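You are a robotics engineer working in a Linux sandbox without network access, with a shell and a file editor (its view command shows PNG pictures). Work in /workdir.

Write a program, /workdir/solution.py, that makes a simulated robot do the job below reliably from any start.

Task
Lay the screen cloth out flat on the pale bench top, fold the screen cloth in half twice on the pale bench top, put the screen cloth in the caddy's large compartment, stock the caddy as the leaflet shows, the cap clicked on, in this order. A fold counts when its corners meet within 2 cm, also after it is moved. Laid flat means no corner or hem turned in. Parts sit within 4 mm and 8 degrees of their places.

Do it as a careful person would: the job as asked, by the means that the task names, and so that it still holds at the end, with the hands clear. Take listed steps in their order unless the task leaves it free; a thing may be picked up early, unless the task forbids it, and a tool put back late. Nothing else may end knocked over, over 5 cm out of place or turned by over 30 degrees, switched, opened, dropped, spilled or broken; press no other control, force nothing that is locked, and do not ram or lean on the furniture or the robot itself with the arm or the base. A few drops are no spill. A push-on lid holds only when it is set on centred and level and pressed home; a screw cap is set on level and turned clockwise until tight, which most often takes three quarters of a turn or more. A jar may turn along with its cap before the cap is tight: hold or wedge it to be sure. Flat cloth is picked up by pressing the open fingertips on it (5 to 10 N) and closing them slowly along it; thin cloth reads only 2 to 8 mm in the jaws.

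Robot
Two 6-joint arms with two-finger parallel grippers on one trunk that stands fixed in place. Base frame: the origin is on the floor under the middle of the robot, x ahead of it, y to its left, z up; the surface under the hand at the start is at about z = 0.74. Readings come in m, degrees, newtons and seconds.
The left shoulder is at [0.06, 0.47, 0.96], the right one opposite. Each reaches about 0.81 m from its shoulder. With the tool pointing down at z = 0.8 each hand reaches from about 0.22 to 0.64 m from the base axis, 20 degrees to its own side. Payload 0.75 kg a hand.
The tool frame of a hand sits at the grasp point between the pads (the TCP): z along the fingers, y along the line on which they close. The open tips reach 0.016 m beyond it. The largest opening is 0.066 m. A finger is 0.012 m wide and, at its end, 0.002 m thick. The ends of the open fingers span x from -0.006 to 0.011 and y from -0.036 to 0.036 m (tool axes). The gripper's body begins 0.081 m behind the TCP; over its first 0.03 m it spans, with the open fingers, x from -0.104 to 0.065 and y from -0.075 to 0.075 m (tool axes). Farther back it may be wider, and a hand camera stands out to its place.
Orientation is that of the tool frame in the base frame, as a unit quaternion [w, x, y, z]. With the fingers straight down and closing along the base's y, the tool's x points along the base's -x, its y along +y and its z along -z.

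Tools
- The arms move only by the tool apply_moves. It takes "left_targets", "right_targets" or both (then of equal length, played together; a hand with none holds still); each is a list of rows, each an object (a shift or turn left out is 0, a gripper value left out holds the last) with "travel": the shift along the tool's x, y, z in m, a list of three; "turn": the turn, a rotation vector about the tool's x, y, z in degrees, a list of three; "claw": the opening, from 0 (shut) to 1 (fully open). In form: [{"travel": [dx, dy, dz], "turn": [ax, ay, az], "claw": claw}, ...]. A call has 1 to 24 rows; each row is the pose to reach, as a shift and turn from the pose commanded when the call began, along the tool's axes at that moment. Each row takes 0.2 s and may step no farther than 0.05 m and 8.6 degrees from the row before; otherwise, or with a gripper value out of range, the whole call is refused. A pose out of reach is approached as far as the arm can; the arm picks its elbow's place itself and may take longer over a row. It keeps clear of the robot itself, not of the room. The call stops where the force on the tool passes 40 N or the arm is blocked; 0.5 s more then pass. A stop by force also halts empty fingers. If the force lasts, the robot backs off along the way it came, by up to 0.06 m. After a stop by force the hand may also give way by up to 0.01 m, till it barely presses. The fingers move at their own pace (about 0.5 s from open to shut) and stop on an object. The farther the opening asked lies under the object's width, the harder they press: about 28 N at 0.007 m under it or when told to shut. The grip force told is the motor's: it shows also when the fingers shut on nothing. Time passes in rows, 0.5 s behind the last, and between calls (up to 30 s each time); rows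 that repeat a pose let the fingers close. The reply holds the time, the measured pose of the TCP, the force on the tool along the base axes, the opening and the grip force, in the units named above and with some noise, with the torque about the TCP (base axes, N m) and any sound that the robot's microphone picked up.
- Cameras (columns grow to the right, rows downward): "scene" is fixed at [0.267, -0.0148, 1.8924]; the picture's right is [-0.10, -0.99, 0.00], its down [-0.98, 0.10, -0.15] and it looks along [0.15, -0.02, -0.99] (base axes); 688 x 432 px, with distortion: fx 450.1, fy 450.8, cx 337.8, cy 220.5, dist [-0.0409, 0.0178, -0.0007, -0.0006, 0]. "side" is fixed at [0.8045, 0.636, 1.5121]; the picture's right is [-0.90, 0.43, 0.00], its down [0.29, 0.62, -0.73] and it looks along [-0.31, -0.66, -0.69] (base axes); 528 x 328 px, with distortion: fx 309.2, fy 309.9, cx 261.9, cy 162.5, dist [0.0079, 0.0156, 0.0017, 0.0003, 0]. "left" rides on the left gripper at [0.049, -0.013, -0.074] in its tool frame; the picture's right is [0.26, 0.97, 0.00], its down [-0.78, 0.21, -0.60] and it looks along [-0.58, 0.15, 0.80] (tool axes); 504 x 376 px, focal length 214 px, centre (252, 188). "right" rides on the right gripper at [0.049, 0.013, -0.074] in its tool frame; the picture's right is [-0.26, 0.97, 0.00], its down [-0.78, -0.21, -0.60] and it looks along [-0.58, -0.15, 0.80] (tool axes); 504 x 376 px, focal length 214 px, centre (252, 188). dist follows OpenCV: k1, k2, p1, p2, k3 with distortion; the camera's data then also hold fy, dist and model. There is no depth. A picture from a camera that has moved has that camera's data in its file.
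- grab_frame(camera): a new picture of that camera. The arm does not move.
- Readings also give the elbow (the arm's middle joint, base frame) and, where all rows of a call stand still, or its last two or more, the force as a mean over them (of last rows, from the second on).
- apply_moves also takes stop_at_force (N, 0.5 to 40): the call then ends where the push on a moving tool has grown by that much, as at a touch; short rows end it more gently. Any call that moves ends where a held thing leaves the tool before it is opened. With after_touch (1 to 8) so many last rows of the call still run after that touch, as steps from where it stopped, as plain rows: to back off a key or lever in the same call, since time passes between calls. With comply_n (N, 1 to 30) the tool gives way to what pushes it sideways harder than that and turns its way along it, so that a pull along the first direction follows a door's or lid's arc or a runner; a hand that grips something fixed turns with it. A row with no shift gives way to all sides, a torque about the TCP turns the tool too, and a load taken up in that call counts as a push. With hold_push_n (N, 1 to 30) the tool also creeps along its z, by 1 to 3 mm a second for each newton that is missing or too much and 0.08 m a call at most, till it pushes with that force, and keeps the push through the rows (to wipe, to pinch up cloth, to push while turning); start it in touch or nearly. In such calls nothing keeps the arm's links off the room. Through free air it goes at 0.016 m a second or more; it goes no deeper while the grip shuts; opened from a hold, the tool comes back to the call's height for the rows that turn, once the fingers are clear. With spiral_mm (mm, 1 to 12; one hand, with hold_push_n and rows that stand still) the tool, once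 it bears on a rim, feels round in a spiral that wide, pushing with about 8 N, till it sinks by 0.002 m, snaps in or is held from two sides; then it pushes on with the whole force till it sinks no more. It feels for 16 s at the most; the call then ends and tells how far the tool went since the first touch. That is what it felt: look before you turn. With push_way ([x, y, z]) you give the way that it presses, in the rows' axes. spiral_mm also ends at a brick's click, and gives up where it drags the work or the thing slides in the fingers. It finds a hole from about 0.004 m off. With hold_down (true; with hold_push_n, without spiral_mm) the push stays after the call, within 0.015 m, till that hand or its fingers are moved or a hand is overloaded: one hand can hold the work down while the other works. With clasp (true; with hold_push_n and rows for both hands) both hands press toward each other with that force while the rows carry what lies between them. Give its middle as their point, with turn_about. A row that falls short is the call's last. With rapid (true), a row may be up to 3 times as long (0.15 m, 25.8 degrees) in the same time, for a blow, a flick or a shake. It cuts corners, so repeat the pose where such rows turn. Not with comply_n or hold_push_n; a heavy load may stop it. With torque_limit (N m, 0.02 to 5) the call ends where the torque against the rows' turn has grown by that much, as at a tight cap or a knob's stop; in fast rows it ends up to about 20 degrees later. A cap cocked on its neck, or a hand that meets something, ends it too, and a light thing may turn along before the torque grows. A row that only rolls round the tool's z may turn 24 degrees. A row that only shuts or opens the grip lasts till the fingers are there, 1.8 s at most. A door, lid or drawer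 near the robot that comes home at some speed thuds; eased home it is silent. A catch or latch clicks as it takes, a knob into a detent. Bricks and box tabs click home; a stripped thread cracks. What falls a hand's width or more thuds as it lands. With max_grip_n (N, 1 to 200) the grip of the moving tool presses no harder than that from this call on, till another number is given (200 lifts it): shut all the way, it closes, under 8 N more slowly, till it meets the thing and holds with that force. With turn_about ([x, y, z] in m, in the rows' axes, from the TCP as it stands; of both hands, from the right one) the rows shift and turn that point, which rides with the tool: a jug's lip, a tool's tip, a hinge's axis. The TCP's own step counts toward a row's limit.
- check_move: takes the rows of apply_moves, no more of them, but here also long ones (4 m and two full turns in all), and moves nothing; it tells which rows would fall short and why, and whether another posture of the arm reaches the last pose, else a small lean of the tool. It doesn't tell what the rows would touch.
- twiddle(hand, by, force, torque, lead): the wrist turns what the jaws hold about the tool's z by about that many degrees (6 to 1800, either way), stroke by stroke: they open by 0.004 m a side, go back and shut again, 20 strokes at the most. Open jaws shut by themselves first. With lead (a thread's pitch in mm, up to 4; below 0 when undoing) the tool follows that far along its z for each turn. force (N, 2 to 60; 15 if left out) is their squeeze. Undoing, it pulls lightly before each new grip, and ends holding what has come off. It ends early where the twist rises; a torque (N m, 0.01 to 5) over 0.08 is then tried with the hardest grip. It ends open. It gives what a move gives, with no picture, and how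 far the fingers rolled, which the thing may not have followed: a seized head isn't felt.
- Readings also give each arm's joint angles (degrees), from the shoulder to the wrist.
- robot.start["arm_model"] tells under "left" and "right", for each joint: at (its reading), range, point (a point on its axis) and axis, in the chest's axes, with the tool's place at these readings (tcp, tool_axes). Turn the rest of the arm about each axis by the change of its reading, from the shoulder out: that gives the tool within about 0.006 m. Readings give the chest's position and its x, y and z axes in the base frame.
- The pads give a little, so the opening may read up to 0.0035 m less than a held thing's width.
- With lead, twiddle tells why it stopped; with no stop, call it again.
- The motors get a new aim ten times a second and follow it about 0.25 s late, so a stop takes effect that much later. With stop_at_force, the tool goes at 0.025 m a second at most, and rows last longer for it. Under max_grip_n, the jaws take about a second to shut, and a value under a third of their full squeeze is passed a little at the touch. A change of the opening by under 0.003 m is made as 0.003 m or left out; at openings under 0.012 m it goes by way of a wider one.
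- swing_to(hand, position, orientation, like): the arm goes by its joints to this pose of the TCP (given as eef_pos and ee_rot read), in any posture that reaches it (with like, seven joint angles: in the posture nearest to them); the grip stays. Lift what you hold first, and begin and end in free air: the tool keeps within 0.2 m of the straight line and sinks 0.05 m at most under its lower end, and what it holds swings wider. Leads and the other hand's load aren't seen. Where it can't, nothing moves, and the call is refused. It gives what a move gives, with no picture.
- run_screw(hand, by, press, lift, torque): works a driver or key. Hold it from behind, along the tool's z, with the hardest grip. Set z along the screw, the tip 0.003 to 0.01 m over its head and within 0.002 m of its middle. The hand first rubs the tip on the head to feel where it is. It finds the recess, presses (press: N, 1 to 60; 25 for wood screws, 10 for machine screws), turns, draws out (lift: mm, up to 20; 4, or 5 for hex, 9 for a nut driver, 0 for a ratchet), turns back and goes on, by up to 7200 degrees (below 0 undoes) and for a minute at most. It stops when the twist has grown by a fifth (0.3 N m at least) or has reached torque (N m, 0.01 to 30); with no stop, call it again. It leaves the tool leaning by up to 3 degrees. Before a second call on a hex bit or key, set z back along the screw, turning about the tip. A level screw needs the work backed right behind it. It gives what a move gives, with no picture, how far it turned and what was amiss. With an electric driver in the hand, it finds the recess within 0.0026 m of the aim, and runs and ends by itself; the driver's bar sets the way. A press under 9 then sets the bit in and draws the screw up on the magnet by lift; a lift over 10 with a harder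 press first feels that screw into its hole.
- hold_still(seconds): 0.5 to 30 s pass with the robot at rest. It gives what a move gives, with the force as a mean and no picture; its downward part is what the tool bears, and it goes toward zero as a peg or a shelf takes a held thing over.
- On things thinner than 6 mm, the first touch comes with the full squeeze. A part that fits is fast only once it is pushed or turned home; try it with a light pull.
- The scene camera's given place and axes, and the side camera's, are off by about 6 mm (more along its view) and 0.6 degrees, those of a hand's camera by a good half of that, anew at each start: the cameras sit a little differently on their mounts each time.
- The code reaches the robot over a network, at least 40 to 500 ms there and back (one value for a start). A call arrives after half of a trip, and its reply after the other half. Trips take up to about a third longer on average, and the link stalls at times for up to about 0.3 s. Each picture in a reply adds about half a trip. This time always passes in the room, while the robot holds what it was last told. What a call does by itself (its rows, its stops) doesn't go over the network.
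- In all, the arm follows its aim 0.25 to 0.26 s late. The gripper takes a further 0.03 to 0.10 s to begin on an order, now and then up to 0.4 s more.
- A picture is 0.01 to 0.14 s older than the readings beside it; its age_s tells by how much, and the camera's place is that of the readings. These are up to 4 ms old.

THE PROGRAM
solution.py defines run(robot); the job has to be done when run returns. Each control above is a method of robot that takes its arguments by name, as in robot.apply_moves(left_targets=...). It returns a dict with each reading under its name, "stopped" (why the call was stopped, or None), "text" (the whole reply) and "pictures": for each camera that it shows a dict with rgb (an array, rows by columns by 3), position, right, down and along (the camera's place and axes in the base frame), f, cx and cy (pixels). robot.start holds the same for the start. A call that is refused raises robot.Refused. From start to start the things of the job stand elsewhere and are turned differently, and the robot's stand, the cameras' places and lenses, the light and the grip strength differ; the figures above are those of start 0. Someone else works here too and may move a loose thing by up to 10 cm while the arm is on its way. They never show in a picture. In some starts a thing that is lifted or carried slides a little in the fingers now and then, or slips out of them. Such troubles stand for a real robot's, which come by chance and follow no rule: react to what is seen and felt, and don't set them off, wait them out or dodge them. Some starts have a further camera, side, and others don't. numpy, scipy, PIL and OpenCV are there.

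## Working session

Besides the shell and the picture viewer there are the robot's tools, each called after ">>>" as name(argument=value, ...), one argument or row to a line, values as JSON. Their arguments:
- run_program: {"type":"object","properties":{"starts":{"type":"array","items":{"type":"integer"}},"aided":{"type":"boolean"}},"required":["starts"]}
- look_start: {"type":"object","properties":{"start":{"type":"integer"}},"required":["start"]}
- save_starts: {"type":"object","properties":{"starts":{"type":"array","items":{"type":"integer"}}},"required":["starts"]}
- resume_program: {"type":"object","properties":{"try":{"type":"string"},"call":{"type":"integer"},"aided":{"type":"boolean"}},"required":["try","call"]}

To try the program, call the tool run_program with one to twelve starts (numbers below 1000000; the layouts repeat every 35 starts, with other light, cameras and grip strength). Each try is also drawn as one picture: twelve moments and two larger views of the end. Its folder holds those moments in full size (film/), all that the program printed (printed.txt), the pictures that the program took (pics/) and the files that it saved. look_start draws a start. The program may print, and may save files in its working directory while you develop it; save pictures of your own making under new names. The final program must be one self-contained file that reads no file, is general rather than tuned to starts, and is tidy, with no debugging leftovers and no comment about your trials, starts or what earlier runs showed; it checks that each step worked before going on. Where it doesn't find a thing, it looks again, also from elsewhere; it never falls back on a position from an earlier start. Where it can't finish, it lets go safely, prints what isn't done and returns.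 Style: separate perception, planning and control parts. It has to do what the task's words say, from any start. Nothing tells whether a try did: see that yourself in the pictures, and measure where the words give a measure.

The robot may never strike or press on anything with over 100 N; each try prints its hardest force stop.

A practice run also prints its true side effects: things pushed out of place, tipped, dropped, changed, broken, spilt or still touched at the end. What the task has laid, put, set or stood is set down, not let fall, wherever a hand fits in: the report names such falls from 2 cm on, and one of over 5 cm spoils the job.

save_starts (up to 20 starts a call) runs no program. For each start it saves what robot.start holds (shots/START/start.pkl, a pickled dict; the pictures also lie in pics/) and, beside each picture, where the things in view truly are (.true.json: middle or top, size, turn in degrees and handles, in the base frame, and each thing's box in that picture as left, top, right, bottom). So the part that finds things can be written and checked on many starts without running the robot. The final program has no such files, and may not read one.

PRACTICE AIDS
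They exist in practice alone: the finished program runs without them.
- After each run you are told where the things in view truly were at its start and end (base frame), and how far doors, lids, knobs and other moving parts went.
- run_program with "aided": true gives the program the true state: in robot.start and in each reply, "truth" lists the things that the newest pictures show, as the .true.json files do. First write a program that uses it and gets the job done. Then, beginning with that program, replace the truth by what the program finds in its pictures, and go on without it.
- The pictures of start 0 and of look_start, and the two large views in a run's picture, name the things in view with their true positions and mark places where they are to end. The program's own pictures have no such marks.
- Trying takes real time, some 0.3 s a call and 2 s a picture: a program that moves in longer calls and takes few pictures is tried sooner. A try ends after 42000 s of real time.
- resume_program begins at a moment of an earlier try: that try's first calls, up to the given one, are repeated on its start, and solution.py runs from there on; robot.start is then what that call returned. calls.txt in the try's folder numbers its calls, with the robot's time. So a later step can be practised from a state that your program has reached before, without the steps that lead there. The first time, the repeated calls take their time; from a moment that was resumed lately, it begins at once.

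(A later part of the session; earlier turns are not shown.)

```bash
cd /workdir; cat src/50_control.py; cat src/30_plan_base.py
```

```text
# ======================================================================================
# Control: soft arms that follow true poses
# ======================================================================================

ROW_TIME, ROWS_PER_CALL = 0.2, 24
ROW_SHIFT, ROW_TURN = 0.048, 8.2


def quaternion(axes):
    x, y, z, w = Rotation.from_matrix(axes).as_quat()
    return [float(w), float(x), float(y), float(z)]


def eased(count):
    """Shares of a way after each of count rows, with a soft start and stop."""
    t = np.arange(1, count + 1) / count
    return t - 0.6 * np.sin(2 * np.pi * t) / (2 * np.pi)


def rows_needed(start, goal, speed):
    turn = np.degrees(length(turn_vector(start.axes.T @ goal.axes)))
    return int(np.ceil(1.6 * max(length(goal.place - start.place) / (speed * ROW_TIME), turn / 7.0, 0.6)))


def straight(start, goal, speed=0.15, count=None):
    """Poses that take the fingertips along a straight line."""
    turn = turn_vector(start.axes.T @ goal.axes)
    return [Pose.with_tip(start.tip + t * (goal.tip - start.tip), start.axes @ turn_matrix(t * turn))
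            for t in eased(count or rows_needed(start, goal, speed))]


def around(side, start, goal, speed=0.2):
    """Poses that take the hand round its shoulder, never twisting the wrist past its stop."""
    def coordinates(pose):
        reach = pose.place - SHOULDER[side]
        axes = rot_z(-heading(reach)) @ pose.axes
        axis = np.cross(-UP, axes[:, 2])
        lean = unit(axis) * np.arctan2(length(axis), -axes[2, 2])
        twist = heading((turn_matrix(-lean) @ axes @ FINGERS_DOWN)[:, 0])
        return np.r_[heading(reach), length(reach[:2]), reach[2], twist, lean]

    def pose_at(c):
        return Pose(SHOULDER[side] + at_height(c[1] * direction(c[0]), c[2]),
                    rot_z(c[0]) @ turn_matrix(c[4:]) @ rot_z(c[3]) @ FINGERS_DOWN)

    first, change = coordinates(start), coordinates(goal) - coordinates(start)
    fine = [pose_at(first + t * change) for t in np.linspace(0, 1, 9)]
    count = int(np.ceil(sum(rows_needed(a, b, speed) - 0.5 for a, b in zip(fine, fine[1:]))))
    return [pose_at(first + t * change) for t in eased(count)]


class Arm:
    """One arm: its errors, where it was told to be, and where the motors say it is."""

    def __init__(self, side):
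        self.side, self.errors = side, ArmErrors(side)
        self.joints = self.command = self.aim = None
        self.way, self.trim = np.ones(6), np.zeros(6)
        self.width = self.opening = FULL_OPENING
        self.force, self.in_step, self.misses = np.zeros(3), False, 0

    def update(self, reply):
        w, x, y, z = reply[self.side + "_ee_rot"]
        read = Pose(np.array(reply[self.side + "_eef_pos"]), Rotation.from_quat([x, y, z, w]).as_matrix())
        self.joints, self.width = inverse(self.side, read), reply[self.side + "_gripper_width"]
        self.force = np.array(reply.get(self.side + "_mean force", reply[self.side + "_contact_force"]))

    @property
    def pose(self):
        return self.errors.true_pose(self.joints)

    @property
    def goal(self):
        return self.errors.true_pose(self.aim)

    def lag(self):
        """By how much each joint stays off its command, from weight and from friction."""
        shoulder, elbow, wrist = gravity_levers(self.aim)
        sag = np.array([0, 3.0 * shoulder, 1.6 * elbow, 0, 1.2 * wrist, 0])
        friction = np.array([0.13, 0.17 + 1.7 * shoulder, 0.45, 0.08, 0.2, 0.18])
        return sag - friction * self.way + self.trim

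    def command_for(self, pose):
        """Take aim at a true pose and give the pose to command for it."""
        aim = self.errors.motor_angles(pose)
        self.way = np.clip(self.way + (aim - self.aim) / 0.08, -1, 1)
        self.aim = aim
        return forward(self.side, aim - self.lag())

    def lost_command(self):
        """After a stop, the commanded pose is the measured one."""
        self.aim, self.way, self.in_step = self.joints.copy(), np.zeros(6), False
        self.command = forward(self.side, self.aim)


class Rig:
    """The robot: moves in true poses, and pictures with true camera poses."""

    def __init__(self, robot):
        self.robot, self.arms = robot, {side: Arm(side) for side in SIDES}
        self.scene_pose, self.reply, self.heard = None, None, ""
        self.take(robot.start)
        for arm in self.arms.values():
            arm.lost_command()

    def take(self, reply):
        self.reply, self.heard = reply, self.heard + str(reply.get("heard") or "")
        for arm in self.arms.values():
            arm.update(reply)
        return reply

    @property
    def errors(self):
        return {side: arm.errors for side, arm in self.arms.items()}

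    def swing(self, side, pose):
        """Go to a pose through free air; this also makes the commanded pose known exactly."""
        arm = self.arms[side]
        for short in (0.0, 0.01, 0.03):
            arm.trim, arm.in_step = np.zeros(6), True
            arm.command = arm.command_for(pose.shifted(short * unit(SHOULDER[side] - pose.place)))
            try:
                if self.take(self.robot.swing_to(hand=side, position=arm.command.place.tolist(),
                                                 orientation=quaternion(arm.command.axes)))["stopped"]:
                    arm.lost_command()
                return
            except self.robot.Refused:
                log('REFUSED swing', side, traceback.format_exc()[-300:])  #D
                arm.lost_command()
        raise Mishap(f"the {side} arm cannot get to its pose")

    def play(self, paths, openings=None, **options):
        """Follow a list of true poses with each hand named; openings gives widths, one or one a row."""
        openings = openings or {}
        count = max([len(path) for path in paths.values()] + [np.size(widths) for widths in openings.values()])
        padded = lambda items: list(items) + [items[-1]] * (count - len(items))
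        sides = [side for side in SIDES if side in paths or side in openings]
        commands = {side: [self.arms[side].command_for(pose) for pose in padded(paths[side])] if side in paths
                    else [self.arms[side].command] * count for side in sides}
        widths = {side: padded(np.atleast_1d(openings[side])) for side in openings}
        steps, last = [], {side: self.arms[side].command for side in sides}
        for i in range(count):
            pieces = max(self.pieces(last[side], commands[side][i]) for side in sides)
            for k in range(1, pieces + 1):
                steps.append({side: (self.between(last[side], commands[side][i], k / pieces),
                                     widths[side][i] if side in widths else None) for side in sides})
            last = {side: commands[side][i] for side in sides}
        size = int(np.ceil(len(steps) / np.ceil(len(steps) / ROWS_PER_CALL)))
        for first in range(0, len(steps), size):
            chunk = steps[first:first + size]
            rows = {side + "_targets": [self.row(self.arms[side], *step[side]) for step in chunk] for side in sides}
            reply = self.take(self.robot.apply_moves(**rows, **options))
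            for side in sides:
                self.arms[side].command, width = chunk[-1][side]
                if width is not None:
                    self.arms[side].opening = width
                if reply["stopped"]:
                    self.arms[side].lost_command()
            if reply["stopped"]:
                break
        return reply

    @staticmethod
    def pieces(start, goal):
        turn = np.degrees(length(turn_vector(start.axes.T @ goal.axes)))
        return int(max(length(goal.place - start.place) / ROW_SHIFT, turn / ROW_TURN)) + 1

    @staticmethod
    def between(start, goal, share):
        return Pose(start.place + share * (goal.place - start.place),
                    start.axes @ turn_matrix(share * turn_vector(start.axes.T @ goal.axes)))

    @staticmethod
    def row(arm, pose, width):
        row = {"travel": arm.command.local(pose.place).tolist(),
               "turn": np.degrees(turn_vector(arm.command.axes.T @ pose.axes)).tolist()}
        if width is not None:
            row["claw"] = float(np.clip(width / FULL_OPENING, 0, 1))
        return row

    def move(self, side, *poses, speed=0.15, opening=None, **options):
        """Go straight through the poses, one after the other."""
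        stations = [self.arms[side].goal, *poses]
        path = [pose for a, b in zip(stations, stations[1:]) for pose in straight(a, b, speed)]
        return self.play({side: path}, None if opening is None else {side: opening}, **options)

    def glide(self, goals, speed=0.15, openings=None, **options):
        """Take each hand named straight to its goal, all in the same time."""
        count = max(rows_needed(self.arms[side].goal, goal, speed) for side, goal in goals.items())
        return self.play({side: straight(self.arms[side].goal, goal, count=count) for side, goal in goals.items()},
                         openings, **options)

    def travel(self, goals, speed=0.25, openings=None):
        """Take each hand named round its shoulder to its goal, clear of the other arm."""
        paths = transit({side: arm.goal for side, arm in self.arms.items()}, goals, speed)
        if paths is None:
            for side in SIDES:
                self.play({side: around(side, self.arms[side].goal, stowed(side), speed)})
            paths = transit({side: arm.goal for side, arm in self.arms.items()}, goals, speed)
        if paths is None:
            raise Mishap("the arms are in each other's way")
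        return self.play(paths, openings)

    def resume(self, side):
        """After a stop or a move that fell short, make the commanded pose known again."""
        self.swing(side, self.arms[side].pose.shifted(UP * 0.01))

    def withdraw(self, side):
        """Draw the hand back along its fingers to a safe height."""
        arm = self.arms[side]
        if arm.pose.tip[2] < SAFE_Z - 0.018:
            self.move(side, drawn_back(arm.goal))
        if not arm.in_step or length(arm.pose.tip - arm.goal.tip) > 0.006:
            self.resume(side)
            if arm.pose.tip[2] < SAFE_Z - 0.018:
                self.move(side, drawn_back(arm.goal))

    def stow(self, *sides):
        for side in sides:
            self.withdraw(side)
        away = [side for side in sides if length(self.arms[side].goal.place - stowed(side).place) > 0.02]
        if away:
            self.travel({side: stowed(side) for side in away}, speed=0.3)

    def fetch(self, side, pose, opening):
        """Bring one empty hand to a pose in free air, with the other out of the way."""
        self.stow(*(other for other in SIDES if other != side))
        self.withdraw(side)
        self.travel({side: pose}, openings={side: opening})
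        self.withdraw(side)

    def settle(self, side, tolerance=0.001, tries=3):
        """In free air, trim the command until the hand is at its goal."""
        arm = self.arms[side]
        for _ in range(tries):
            if length(arm.pose.tip - arm.goal.tip) < tolerance:
                break
            error = arm.aim - arm.joints
            turned = (error * arm.way < 0) & (abs(error) > 0.1)
            arm.trim -= np.where(turned, 0.0, error * (abs(error) > 0.03))
            arm.way = np.where(turned, np.sign(error), arm.way)
            self.play({side: [arm.goal] * 2})

    def ease_down(self, side, pose):
        """Come down to a pose in free air by small steps, trimming the command after each."""
        arm = self.arms[side]
        for height in (0.007, 0.0035, 0.0):
            self.play({side: straight(arm.goal, pose.shifted(UP * height), speed=0.04) + [pose.shifted(UP * height)]})
            arm.trim -= np.clip(0.8 * (arm.aim - arm.joints), -0.4, 0.4)

    def grip(self, openings, rows=3, **options):
        """Take the fingers of each hand named to a width, evenly over some rows."""
        widths = {side: np.linspace(self.arms[side].width, width, rows + 1)[1:] for side, width in openings.items()}
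        return self.play({}, widths, **options)

    def look(self, camera, frames=1):
        pictures = [self.robot.grab_frame(camera=camera)["pictures"][camera] for _ in range(frames)]
        view = View({**pictures[-1], "rgb": np.mean([picture["rgb"] for picture in pictures], axis=0, dtype=np.float32)})
        if camera in SIDES:
            axes = view.pose.axes @ CAMERA_AXES[camera].T
            view.joints = inverse(camera, Pose(view.pose.place - axes @ CAMERA_PLACE[camera], axes))
            arm = self.arms[camera]
            view.pose, view.hidden = arm.errors.camera_pose(view.joints), finger_mask(view, arm.errors.camera_on_hand(), arm.width)
        elif self.scene_pose is not None:
            view.pose = self.scene_pose
        return view


# ======================================================================================
# Planning: reach, room and ways through free air
# ======================================================================================

JOINT_LIMITS = np.array([[-165, 165], [-98, 67.5], [20, 170], [-120, 120], [12, 120], [-168, 168]])
SAFE_Z = BENCH_Z + 0.16           # empty fingertips at this height pass over all that stands near


def reach_left(errors, pose):
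    """How many degrees the tightest joint has to spare at a pose; negative out of reach."""
    joints = errors.motor_angles(pose)
    return float(min((joints - JOINT_LIMITS[:, 0]).min(), (JOINT_LIMITS[:, 1] - joints).min()))


def ball_box(low, high, radius):
    """Balls (x, y, z, radius) that fill a box."""
    ticks = [np.linspace(a + radius, b - radius, int(np.ceil((b - a) / radius / 1.3))) for a, b in zip(low, high)]
    return np.array([[*centre, radius * 1.1] for centre in itertools.product(*ticks)])


HAND_BALLS = np.vstack([ball_box([-0.042, -0.075, -0.125], [0.042, 0.075, -0.081], 0.02),
                        ball_box([-0.04, -0.04, -0.2], [0.04, 0.04, -0.125], 0.035),
                        ball_box([-0.116, -0.026, -0.145], [-0.04, 0.026, -0.085], 0.025),
                        ball_box([0.03, -0.03, -0.11], [0.068, 0.03, -0.066], 0.018), [[0, 0, -HAND, 0.042]]])


def hand_balls(pose, opening):
    """The hand as balls (x, y, z, radius) in the base frame. The fingers taper towards their tips."""
    rise = np.array([0.002, 0.008, 0.015, 0.024, 0.035, 0.048, 0.063, 0.08])
    radius = 0.002 + 0.19 * rise
    fingers = [np.c_[TIP[0] + edge * 0.004 + 0 * rise, sign * (opening / 2 + radius), TIP[2] - rise, radius]
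               for sign in (-1, 1) for edge in (-1, 1)]
    balls = np.vstack([*fingers, HAND_BALLS])
    return np.c_[pose.point(balls[:, :3]), balls[:, 3]]


def arm_balls(side, pose, opening=FULL_OPENING):
    joints, wrist = inverse(side, pose), pose.place - HAND * pose.axes[:, 2]
    elbow = SHOULDER[side] + rot_z(MIRROR[side] * joints[0]) @ rot_y(joints[1]) @ UPPER_ARM
    return np.vstack([hand_balls(pose, opening), np.c_[np.linspace(wrist, elbow, 7), np.full(7, 0.042)]])


def arms_apart(poses):
    left, right = (arm_balls(side, poses[side]) for side in SIDES)
    return float((cdist(left[:, :3], right[:, :3]) - left[:, 3:] - right[:, 3]).min())


def clearance(balls, solids):
    """The least distance between the balls and the solids, as far as it is under 0.03."""
    low, high = (balls[:, :3] - balls[:, 3:]).min(0), (balls[:, :3] + balls[:, 3:]).max(0)
    middle, extent = (low + high)[:2] / 2, length(high[:2] - low[:2]) / 2
    near = [solid for solid in solids if solid.top > low[2] - 0.03
            and np.hypot(*(solid.middle[:2] - middle)) < extent + np.hypot(*solid.half) + solid.radius + 0.03]
    return min([float((solid.distance(balls[:, :3]) - balls[:, 3]).min()) for solid in near], default=0.03)


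def polar_pose(side, azimuth, reach, z, lean=0.0, twist=0.0):
    """A pose at an azimuth (towards the robot's middle) and a reach from the shoulder."""
    yaw = MIRROR[side] * azimuth
    return Pose(at_height(SHOULDER[side][:2] + reach * direction(yaw), z),
                hand_axes(yaw, lean) @ rot_z(-MIRROR[side] * twist))


def stowed(side):
    """Over the robot's own base, where the hand hides nothing of the bench."""
    return polar_pose(side, 88, 0.24, 1.04)


def paths_apart(paths):
    """The least distance between the arms as they follow their paths row by row."""
    count = max(len(path) for path in paths.values())
    return min(arms_apart({side: path[min(row, len(path) - 1)] for side, path in paths.items()}) for row in range(count))


def transit(starts, goals, speed):
    """Paths that take the hands to their goals, one waiting for the other where they would meet."""
    paths = {side: around(side, starts[side], goals[side], speed) if side in goals else [starts[side]] for side in SIDES}
    options = [paths] + [{**paths, side: [starts[side]] * wait + paths[side]} for wait in (4, 8, 16, 32) for side in goals]
    for option in options:
        if paths_apart(option) > 0.015:
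            return {side: option[side] for side in goals}
    return None
```

```bash
cd /workdir/dev; cat t14.py; cat > t15.py <<'EOF'
V=dict(at=0.013,op=0.042,F=5.0)
def direct(rig,bench):
    setup(bench); tr('start'); E=rig.errors; log(V)
    closed, opposite = (bench.cloth.side_facing(sign * bench.fold_faces)[0] for sign in (1, -1)); inward = unit(opposite - closed)
    opposite=opposite+bench.cloth.depth(opposite)[0]*inward
    near = bench.corner[0] + 0.18, max(bench.caddy.middle[1] + 0.29, -0.08)
    trail = Trail(drawing_out(FOLD_HANG), sheet_shape(0.125, 0.135), ways_about(-100, range(-131, -90, 8)), near)
    for grips in itertools.islice(spine_grips(E, bench, (closed + 0.012 * inward, opposite-V['at']*inward)), 0, 12, 3):
        if lay := plan_hang_and_lay(E, bench, grips, RIDGE_LIFT, trail, [g.tilt for g in grips.values()], 0.0): break
    grips={s:replace(g,opening=V['op']) for s,g in grips.items()}; A=rig.arms['right']; log('grips',[(g.tilt,g.roll) for g in grips.values()])
    for F,d in ((5,0),(8,0.005),(3,-0.004),(12,0)):
        g=replace(grips['right'],place=grips['right'].place+d*inward)
        come_down(rig,{'right':g}); bear_down(rig,['right'],F); close_slowly(rig,{'right':g}); log('TRY',F,d,A.width)
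        if A.width>0.003: break
        rig.play({'right':[A.goal.shifted(UP*0.0002*(r%2)) for r in range(10)]},{'right':np.linspace(0,g.opening,9)[1:]}); lift_off(rig,['right']); see(rig,'undone',['side'])
    else: return
    lift_off(rig,['right'],0.012); see(rig,'one',['right','side'])
    come_down(rig,{'left':grips['left']}); bear_down(rig,['left'],V['F']); close_slowly(rig,{'left':grips['left']}); lift_off(rig,['left'],RIDGE_LIFT); see(rig,'both',['left','side'])
    paths,way=lay; k=int(np.argmax([p.tip[2] for p in paths['left']]))+1
    follow(rig,{s:p[:k] for s,p in paths.items()}); see(rig,'hang',('side',))
    follow(rig,{s:p[k:] for s,p in paths.items()}); slip_out(rig,SIDES); bench.fold_faces=direction(way); look_at_cloth(rig,bench); layers(bench,ORD[0])
    drag_to(rig,bench,bench.compartment().place((0,0.2)),-95,[(0.09,0.08,45),(0.03,0.045,45),(0,0.013,45)])
def run(robot):
    rig=begin(robot,ST)
    try:
        bench=Bench(rig.look('scene',2)); bench.fold_faces=rig.extra['faces']; direct(rig,bench)
    except Exception: log(traceback.format_exc())
    log('real',time.time()-T0)
EOF
python3 build.py dbg.py x3.py t15.py var.py
```

```text
def probe(rig,bench,at,force,op,tilt=0,rows=None):
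    setup(bench); closed, opposite = (bench.cloth.side_facing(sign * bench.fold_faces)[0] for sign in (1, -1)); inward = unit(opposite - closed)
    opposite=opposite+bench.cloth.depth(opposite)[0]*inward; s='right'; A=rig.arms[s]; rt=direction(heading(inward)-90)
    g=Pinch(opposite-at*inward,heading(inward),tilt,op); C0=tc()[ORD[0],:2]; mv=lambda:np.round(1000*(tc()[ORD[0],:2]-C0)@rt*[-1,-1,1,1]).astype(int)
    come_down(rig,{s:g},(0.014,0.009,0.005,0.003)); bear_down(rig,[s],force); f0=A.force[2]; e=mm((A.pose.tip-g.above(0).tip)@rot_z(g.yaw))
    rows=rows or max(8, round(op/0.0055))
    rig.play({s:[A.goal.shifted(UP*0.0002*(r%2)) for r in range(rows+3)]},{s:np.linspace(op,0,rows+1)[1:]})
    w=A.width; m=mv()
    rig.play({s:[A.goal.shifted(UP*0.0002*(r%2)) for r in range(10)]},{s:np.linspace(0,op,9)[1:]}); lift_off(rig,[s],0.025)
    log('PROBE at %d f %g op %d tilt %d rows %d | F %.0f err %s w %.1f moved T %s B %s'%(1000*at,force,1000*op,tilt,rows,f0,e,1000*w,m[[0,3]],m[[1,2]]),'left',mv(),'dv',np.round(1000*(C0[[1,2]]-C0[[0,3]])@inward))
    look_at_cloth(rig,bench)
PROBES=[(0.012,5,0.042),(0.012,2,0.042),(0.006,5,0.042),(0.024,5,0.042),(0.012,10,0.042),(0.012,5,0.048),(0.012,5,0.034),(0.012,5,0.042,0,2),(0.012,18,0.042),(0.006,5,0.042,12),(0.036,5,0.042),(0.012,1,0.042),(0.012,5,0.042)]
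def run(robot):
    rig=begin(robot,'067_start52/st2_187.pkl')
    try:
        bench=Bench(rig.look('scene',2)); bench.fold_faces=rig.extra['faces']
        for p in PROBES: probe(rig,bench,*p)
    except Exception: log(traceback.format_exc())
    log('real',time.time()-T0)
```

>>> resume_program(
  try="067_start52",
  call=187,
  aided=true,
)

```text
start 52: the program ran to its end; ended at 529 s after 35 calls; force stops 0; side effects: screen cloth is still touched; picture: runs/074_start52/film.png
truly, at the start (base frame, m): screen cloth middle [0.498, 0.191, 0.757], its own corners [[0.613, 0.16, 0.756], [0.559, 0.209, 0.741], [0.435, 0.287, 0.746], [0.409, 0.077, 0.749]], 30% lying open; pale bench top top [0.645, -0.09, 0.74], turned 90.0 degrees; caddy's large compartment top [0.464, -0.385, 0.744], turned -90.0 degrees; screen cleaner middle [0.488, 0.049, 0.799], turned 48.0 degrees; dusting brush middle [0.33, 0.235, 0.8], turned -90.0 degrees; swab tube middle [0.362, 0.051, 0.785], turned 152.0 degrees; air bulb middle [0.431, 0.303, 0.801], turned -142.0 degrees; pump cap middle [0.274, 0.293, 0.755], turned -122.0 degrees; supplies tray middle [0.33, 0.23, 0.749], turned -90.0 degrees
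truly, at the end (base frame, m): screen cloth middle [0.4, -0.007, 0.746], its own corners [[0.488, 0.048, 0.745], [0.409, 0.101, 0.743], [0.408, 0.1, 0.741], [0.499, 0.025, 0.741]], 31% lying open; pale bench top top [0.645, -0.09, 0.74], turned 90.0 degrees; caddy's large compartment top [0.464, -0.385, 0.744], turned -90.0 degrees; screen cleaner middle [0.549, 0.464, 0.799], turned 93.0 degrees; dusting brush middle [0.33, 0.235, 0.8], turned -90.0 degrees; swab tube middle [0.488, 0.365, 0.785], turned -162.0 degrees; air bulb middle [0.427, 0.465, 0.801], turned -112.0 degrees; pump cap middle [0.274, 0.293, 0.755], turned -122.0 degrees; cleaning caddy middle [0.5, -0.385, 0.758], turned -90.0 degrees; supplies tray middle [0.33, 0.23, 0.749], turned -90.0 degrees; caddy leaflet middle [0.806, -0.076, 0.873], turned -83.0 degrees
```

```bash
cd /workdir/dev; sh r.sh 220; ls $(ls -d /workdir/runs/[0-9]* | tail -1); cat z.py
```

```text
[189 t443] TR start u [ 147  148 -148 -149] v [146 145 143 143] z [4 1 5 8] max 298 xy 298 top 0.75 w [0.0316, 0.032]
[189 t443] {'at': 0.013, 'op': 0.042, 'F': 5.0}
[189 t443] grips [(27, 0), (-4, 0.0)]
[195 t468] TRY 5 0 0.0034
[199 t471] TR one u [ 126  134 -146 -130] v [161 159 148 161] z [3 1 4 5] max 280 xy 280 top 0.769 w [0.0316, 0.0024]
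[208 t489] TR both u [ 129  136 -145 -129] v [143 141 136 149] z [4 1 5 7] max 281 xy 281 top 0.778 w [0.0031, 0.0024]
[210 t492] TR hang u [ 17   3 -14 -20] v [144  79  82 144] z [43  1  4 45] max 82 xy 69 top 0.932 w [0.0031, 0.0024]
[218 t512] LAYERS u [131 193 195 152] v [ 69 -32 -31  54] z [1 1 3 5] max 119 top 0.77 share 1.19 [182.0, 194.1]
[222 t529] hold [0.002]
[222 t529] Traceback (most recent call last):
  File "solution.py", line 3465, in run
    bench=Bench(rig.look('scene',2)); bench.fold_faces=rig.extra['faces']; direct(rig,bench)
                                                                           ~~~~~~^^^^^^^^^^^
  File "solution.py", line 3461, in direct
    drag_to(rig,bench,bench.compartment().place((0,0.2)),-95,[(0.09,0.08,45),(0.03,0.045,45),(0,0.013,45)])
    ~~~~~~~^^^^^^^^^^^^^^^^^^^^^^^^^^^^^^^^^^^^^^^^^^^^^^^^^^^^^^^^^^^^^^^^^^^^^^^^^^^^^^^^^^^^^^^^^^^^^^^^
  File "solution.py", line 3437, in drag_to
    draw_by_spine(rig,bench,stations); bench.compartment=real; bench.fold_faces=direction(way); look_at_cloth(rig,bench); layers(bench,ORD[0])
    ~~~~~~~~~~~~~^^^^^^^^^^^^^^^^^^^^
  File "solution.py", line 3241, in draw_by_spine
    scoop(rig, "right", closing)
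    ~~~~~^^^^^^^^^^^^^^^^^^^^^^^
  File "solution.py", line 2527, in scoop
    check_hold(rig, [side], FOUR_LAYERS)
    ~~~~~~~~~~^^^^^^^^^^^^^^^^^^^^^^^^^^
  File "solution.py", line 2436, in check_hold
    raise Mishap("the fingers have not caught the cloth")
<run_path>.Mishap: the fingers have not caught the cloth

[222 t529] real 180.28324794769287
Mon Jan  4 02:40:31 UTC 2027
c218_f0.pkl
calls.txt
film
film.png
log.txt
pics
printed.txt
s198_one_right.jpg
s199_one_side.jpg
s207_both_left.jpg
s208_both_side.jpg
s210_hang_side.jpg
s218_f0_top.jpg
solution.py
# z.py cols file... : c*.pkl -> zoomed top view round the cloth with true corners; jpg as is
from a23 import *
from PIL import Image
import os
def zoomed(f,half=float(os.environ.get("H",0.17))):
    cell=half/189
    b,V,d=loadc(f); m=b.cloth.middle; g=Grid(m-half,m+half,cell)
    im=np.clip(cv2.remap(V.rgb.astype(np.float32),g.pixels(V,BENCH_Z+0.005),None,cv2.INTER_CUBIC),0,255).astype(np.uint8)
    for k,c in enumerate(d['truth'].get('screen cloth',{}).get('own_corners',[])):
        p=tuple(int(v) for v in g.index(np.array(c))[::-1]); cv2.circle(im,p,3,(255,0,0),1); cv2.putText(im,str(k),(p[0]+4,p[1]-4+10*(k%2)),0,.4,(255,0,0),1)
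    return im
cols=int(sys.argv[1]); ims=[]
for pat in sys.argv[2:]:
    for f in sorted(glob.glob('/workdir/runs/'+pat)):
        im=zoomed(f) if f.endswith('.pkl') else np.array(Image.open(f).convert('RGB'))
        s=min(376/im.shape[0],504/im.shape[1]); im=cv2.resize(im,None,fx=s,fy=s,interpolation=cv2.INTER_AREA)
        cv2.putText(im,'/'.join(f.split('/')[-2:])[:-4],(3,12),0,.42,(0,0,255),1); ims.append(im)
rows=[]
for i in range(0,len(ims),cols):
    rows.append(np.hstack([np.pad(x,((0,378-x.shape[0]),(0,2),(0,0))) for x in ims[i:i+cols]]))
W=max(r.shape[1] for r in rows); os.makedirs('/workdir/view',exist_ok=True)
Image.fromarray(np.vstack([np.pad(r,((0,0),(0,W-r.shape[1]),(0,0))) for r in rows])).save('/workdir/view/a.png')
```

```bash
cd /workdir/dev; rm -f ../view/a.png; python3 z.py 3 '074*/s*.jpg'
```

```text
(no output)
```

View /workdir/view/a.png

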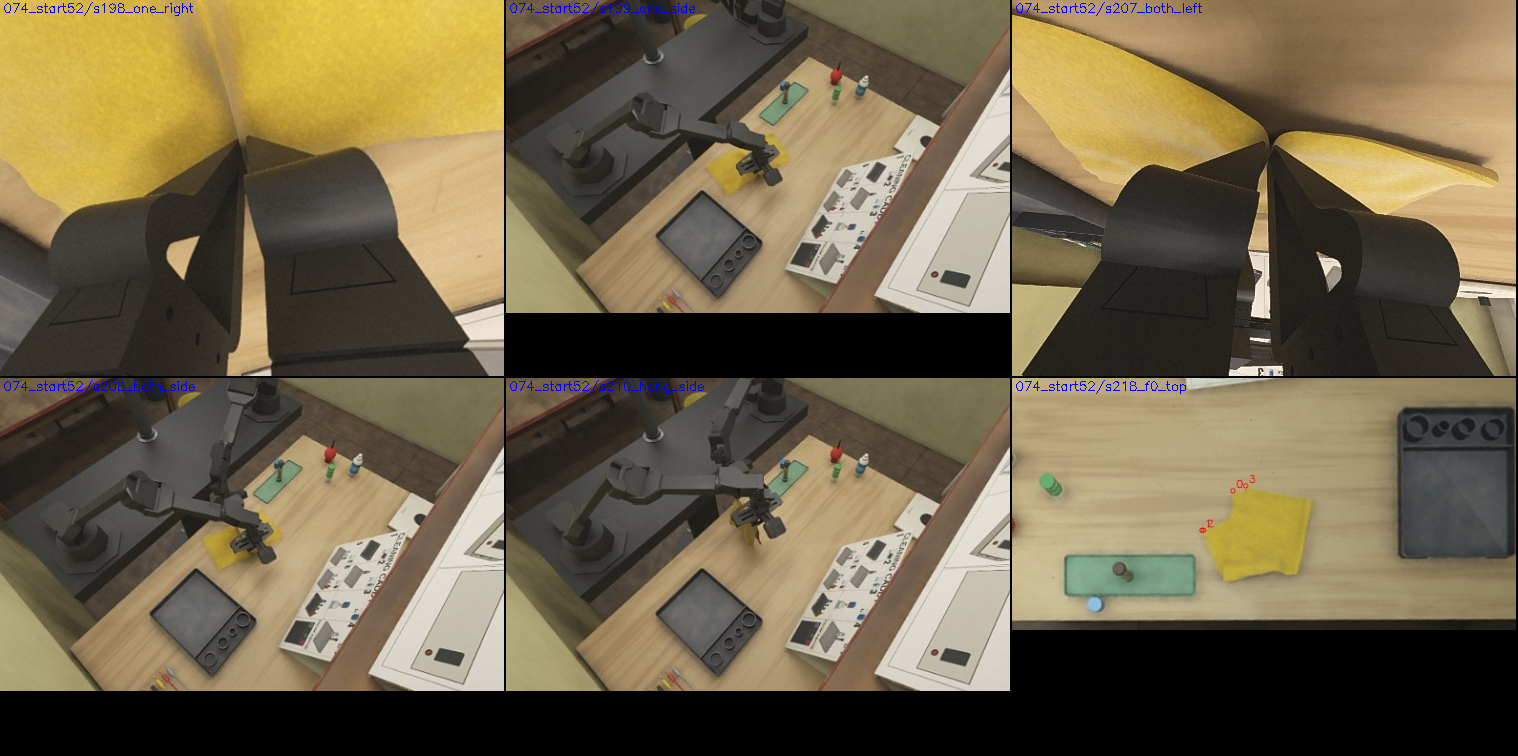

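```bash
cd /workdir/runs; grep PROBE 071*/log.txt | cut -c1-200; grep -h "pinched\|TR both\|TR start" 069*/log.txt 070*/log.txt 072*/log.txt 073*/log.txt | cut -c1-260; sed -n 186,200p 074*/calls.txt | cut -c1-200
```

```text
[198 t469] PROBE at 12 f 5 op 42 tilt 0 rows 8 | F 6 err [-1.2, -1.6, 2.4] w 6.1 moved T [18 15] B [18 15] left [3 7 4 4] dv [-1.  0.]
[212 t504] PROBE at 12 f 2 op 42 tilt 0 rows 8 | F 5 err [0.7, -0.5, 2.1] w 6.5 moved T [13 12] B [11 12] left [-1 -2  9  9] dv [2. 0.]
[226 t540] PROBE at 6 f 5 op 42 tilt 0 rows 8 | F 7 err [1.8, -1.3, 2.1] w 8.2 moved T [20  8] B [17  7] left [6 4 5 7] dv [ 3. -1.]
[240 t576] PROBE at 24 f 5 op 42 tilt 0 rows 8 | F 5 err [0.9, 0.6, 2.1] w 4.4 moved T [26  4] B [16  4] left [ 4 -5  3  3] dv [ 2. -1.]
[254 t612] PROBE at 12 f 10 op 42 tilt 0 rows 8 | F 11 err [0.0, -0.6, 2.0] w 9.9 moved T [20  2] B [12  1] left [ 5 -1  0  2] dv [-4.  0.]
[268 t648] PROBE at 12 f 5 op 48 tilt 0 rows 9 | F 8 err [1.5, -0.3, 2.1] w 10.5 moved T [21  0] B [16  0] left [ 2 -2 -1 -1] dv [-8. -2.]
[282 t684] PROBE at 12 f 5 op 34 tilt 0 rows 8 | F 6 err [0.6, 0.3, 2.2] w 9.9 moved T [11 -1] B [ 0 -1] left [ 4 -5 -1 -1] dv [-9. -2.]
[296 t719] PROBE at 12 f 5 op 42 tilt 0 rows 2 | F 9 err [1.4, 0.0, 2.0] w 4.4 moved T [15  7] B [22  6] left [-1  3 -2 -1] dv [17. -3.]
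[310 t756] PROBE at 12 f 18 op 42 tilt 0 rows 8 | F 17 err [1.6, 1.9, 2.1] w 3.7 moved T [18  6] B [27  6] left [1 5 5 5] dv [18. -2.]
[324 t792] PROBE at 6 f 5 op 42 tilt 12 rows 8 | F 7 err [0.1, -1.4, 2.2] w 3.1 moved T [13  3] B [14  3] left [-4 -7  3  3] dv [20. -2.]
[338 t829] PROBE at 36 f 5 op 42 tilt 0 rows 8 | F 7 err [0.7, -0.2, 1.5] w 3.7 moved T [15  7] B [22  7] left [-3  3  7  6] dv [19. -2.]
[352 t865] PROBE at 12 f 1 op 42 tilt 0 rows 8 | F 3 err [0.8, -0.5, 2.5] w 4.4 moved T [14  3] B [13  3] left [-2 -5  2  3] dv [21. -1.]
[366 t901] PROBE at 12 f 5 op 42 tilt 0 rows 8 | F 6 err [1.7, 0.4, 2.2] w 3.7 moved T [12  1] B [12  2] left [-1 -3  1  1] dv [21. -2.]
[189 t443] TR start u [ 147  148 -148 -149] v [146 145 143 143] z [4 1 5 8] max 298 xy 298 top 0.75 w [0.0316, 0.032]
[204 t487] pinched {'left': ([342.5, -63.8], -17, 27, 0.0034, [7.8, -5.9, 1.4], 6, 0), 'right': ([457.2, -99.7], -17, -4, 0.002, [3.4, 2.1, 1.5], 8, 0)}
[209 t491] TR both u [ 123  128 -131 -125] v [138 140 139 144] z [3 1 5 6] max 259 xy 259 top 0.793 w [0.0034, 0.002]
[189 t443] TR start u [ 147  148 -148 -149] v [146 145 143 143] z [4 1 5 8] max 298 xy 298 top 0.75 w [0.0316, 0.032]
[195 t463] pinched {'right': ([454.4, -98.8], -17, 0, 0.0051, [1.2, 1.2, 2.4], 5, 0)}
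[213 t503] pinched {'left': ([342.5, -63.8], -17, 27, 0.0034, [7.3, -6.3, 1.3], 4, 0), 'right': ([458.2, -100.0], -17, 0, 0.0, [-1.3, -1.2, -0.3], 7, 0)}
[189 t443] TR start u [ 147  148 -148 -149] v [146 145 143 143] z [4 1 5 8] max 298 xy 298 top 0.75 w [0.0316, 0.032]
[195 t463] pinched {'left': ([338.6, -62.6], -17, 27, 0.0034, [5.8, -5.5, 1.3], 4, 0), 'right': ([453.4, -98.5], -17, -4, 0.0027, [3.9, 0.3, 1.9], 7, 0)}
[199 t467] TR both u [ 132  139 -142 -129] v [137 134 139 147] z [4 1 5 6] max 280 xy 280 top 0.777 w [0.0034, 0.0027]
[189 t443] TR start u [ 147  148 -148 -149] v [146 145 143 143] z [4 1 5 8] max 298 xy 298 top 0.75 w [0.0316, 0.032]
[195 t463] pinched {'left': ([338.6, -62.6], -17, 27, 0.0048, [6.1, -5.7, 0.8], 6, 0), 'right': ([453.4, -98.5], -17, -4, 0.0041, [3.6, 0.4, 2.0], 7, 0)}
[199 t467] TR both u [ 132  144 -142 -129] v [138 132 139 146] z [3 1 6 7] max 286 xy 286 top 0.779 w [0.0044, 0.0027]
186 439.3 s grab_frame
187 442.9 s hold_still
188 443.4 s grab_frame
189 444.0 s grab_frame
190 450.2 s apply_moves
191 453.9 s apply_moves
192 456.1 s apply_moves
193 457.9 s apply_moves
194 459.9 s apply_moves
195 467.8 s apply_moves
196 469.9 s apply_moves
197 471.0 s swing_to
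198 471.4 s grab_frame
199 472.0 s grab_frame
200 477.2 s apply_moves
```

```bash
cd /workdir/dev; cat > t16.py <<'EOF'
def direct(rig,bench):
    setup(bench); tr('start'); E=rig.errors
    closed, opposite = (bench.cloth.side_facing(sign * bench.fold_faces)[0] for sign in (1, -1)); inward = unit(opposite - closed)
    opposite=opposite+bench.cloth.depth(opposite)[0]*inward
    grips=next(spine_grips(E, bench, (closed + 0.012 * inward, opposite-0.013*inward)))
    g=replace(grips['left'],opening=0.046)
    pinch(rig,{'left':g},5,0.015); see(rig,'p',['side','scene'])
    for d,h in ((0.025,0.015),(0.05,0.015),(0.05,0.04),(0.07,0.04)):
        rig.move('left',replace(g,place=g.place-d*inward).above(h),speed=0.06); see(rig,'d%dh%d'%(1000*d,1000*h),['side','scene'])
def run(robot):
    rig=begin(robot,ST)
    try:
        bench=Bench(rig.look('scene',2)); bench.fold_faces=rig.extra['faces']; direct(rig,bench)
    except Exception: log(traceback.format_exc())
    log('real',time.time()-T0)
EOF
cat > zc.py <<'EOF'
# zc.py cols pattern... : crops of side / scene jpgs round the yellow cloth, enlarged
import sys,glob,cv2,numpy as np,os
from PIL import Image
cols=int(sys.argv[1]); ims=[]
for pat in sys.argv[2:]:
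    for f in sorted(glob.glob('/workdir/runs/'+pat)):
        im=np.array(Image.open(f).convert('RGB'))
        if 'side' in f or 'scene' in f:
            a=im.astype(float); m=((a[...,0]>a[...,2]*2.0)&(a[...,1]>a[...,2]*1.8)&(a[...,0]>90)).astype(np.uint8)
            n,l,s,c=cv2.connectedComponentsWithStats(cv2.dilate(m,np.ones((9,9)))); k=1+s[1:,4].argmax(); x,y=s[k,0]+s[k,2]//2,s[k,1]+s[k,3]//2; h=62 if 'side' in f else 75
            im=np.pad(im,((h,h),(h,h),(0,0)))[y:y+2*h,x:x+2*h]
        s=376/im.shape[0]; im=cv2.resize(im,None,fx=s,fy=s,interpolation=cv2.INTER_CUBIC)
        cv2.putText(im,f.split('/')[-1][:-4],(3,12),0,.42,(0,0,255),1); ims.append(im)
rows=[np.hstack([np.pad(x,((0,378-x.shape[0]),(0,2),(0,0))) for x in ims[i:i+cols]]) for i in range(0,len(ims),cols)]
W=max(r.shape[1] for r in rows)
Image.fromarray(np.vstack([np.pad(r,((0,0),(0,W-r.shape[1]),(0,0))) for r in rows])).save('/workdir/view/a.png')
EOF
python3 build.py dbg.py x3.py t16.py var.py
```

```text
(no output)
```

>>> resume_program(
  try="067_start52",
  call=187,
  aided=true,
)

```text
start 52: the program ran to its end; ended at 477 s after 23 calls; force stops 0; side effects: screen cloth is still touched; picture: runs/075_start52/film.png
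truly, at the start (base frame, m): screen cloth middle [0.498, 0.191, 0.757], its own corners [[0.613, 0.16, 0.756], [0.559, 0.209, 0.741], [0.435, 0.287, 0.746], [0.409, 0.077, 0.749]], 30% lying open; pale bench top top [0.645, -0.09, 0.74], turned 90.0 degrees; caddy's large compartment top [0.464, -0.385, 0.744], turned -90.0 degrees; screen cleaner middle [0.488, 0.049, 0.799], turned 48.0 degrees; dusting brush middle [0.33, 0.235, 0.8], turned -90.0 degrees; swab tube middle [0.362, 0.051, 0.785], turned 152.0 degrees; air bulb middle [0.431, 0.303, 0.801], turned -142.0 degrees; pump cap middle [0.274, 0.293, 0.755], turned -122.0 degrees; supplies tray middle [0.33, 0.23, 0.749], turned -90.0 degrees
truly, at the end (base frame, m): screen cloth middle [0.339, -0.061, 0.751], its own corners [[0.442, 0.014, 0.748], [0.442, 0.013, 0.746], [0.383, -0.184, 0.741], [0.382, -0.183, 0.743]], 40% lying open; pale bench top top [0.645, -0.09, 0.74], turned 90.0 degrees; caddy's large compartment top [0.464, -0.385, 0.744], turned -90.0 degrees; screen cleaner middle [0.549, 0.464, 0.799], turned 93.0 degrees; dusting brush middle [0.33, 0.235, 0.8], turned -90.0 degrees; swab tube middle [0.488, 0.365, 0.785], turned -162.0 degrees; air bulb middle [0.427, 0.465, 0.801], turned -112.0 degrees; pump cap middle [0.274, 0.293, 0.755], turned -122.0 degrees; supplies tray middle [0.33, 0.23, 0.749], turned -90.0 degrees; cleaning caddy middle [0.5, -0.385, 0.758], turned -90.0 degrees
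```

```bash
cd /workdir/dev; sh r.sh 220; rm -f ../view/a.png; python3 zc.py 5 '075*/s*side.jpg' '075*/s*scene.jpg'
```

```text
[189 t443] TR start u [ 147  148 -148 -149] v [146 145 143 143] z [4 1 5 8] max 298 xy 298 top 0.75 w [0.0316, 0.032]
[194 t461] pinched {'left': ([338.6, -62.6], -17, 27, 0.0048, [6.5, -6.1, 1.4], 5, 0)}
[196 t463] hold [0.0044]
[198 t463] TR p u [ 142  142 -145 -146] v [133 132 133 132] z [3 1 5 8] max 288 xy 288 top 0.771 w [0.0044, 0.032]
[201 t466] TR d25h15 u [ 125  126 -128 -129] v [126 126 124 124] z [3 1 6 8] max 256 xy 256 top 0.772 w [0.0044, 0.032]
[204 t469] TR d50h15 u [ 114  115 -118 -119] v [109 109 108 108] z [3 1 6 8] max 234 xy 234 top 0.777 w [0.0044, 0.032]
[207 t472] TR d50h40 u [ 111  112 -115 -115] v [101 101 101 100] z [3 1 6 8] max 228 xy 228 top 0.793 w [0.0044, 0.032]
[210 t475] TR d70h40 u [ 101  102 -104 -105] v [90 91 87 87] z [3 1 6 8] max 207 xy 207 top 0.794 w [0.0044, 0.032]
[210 t475] real 86.00815773010254
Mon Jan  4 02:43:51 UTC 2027
```

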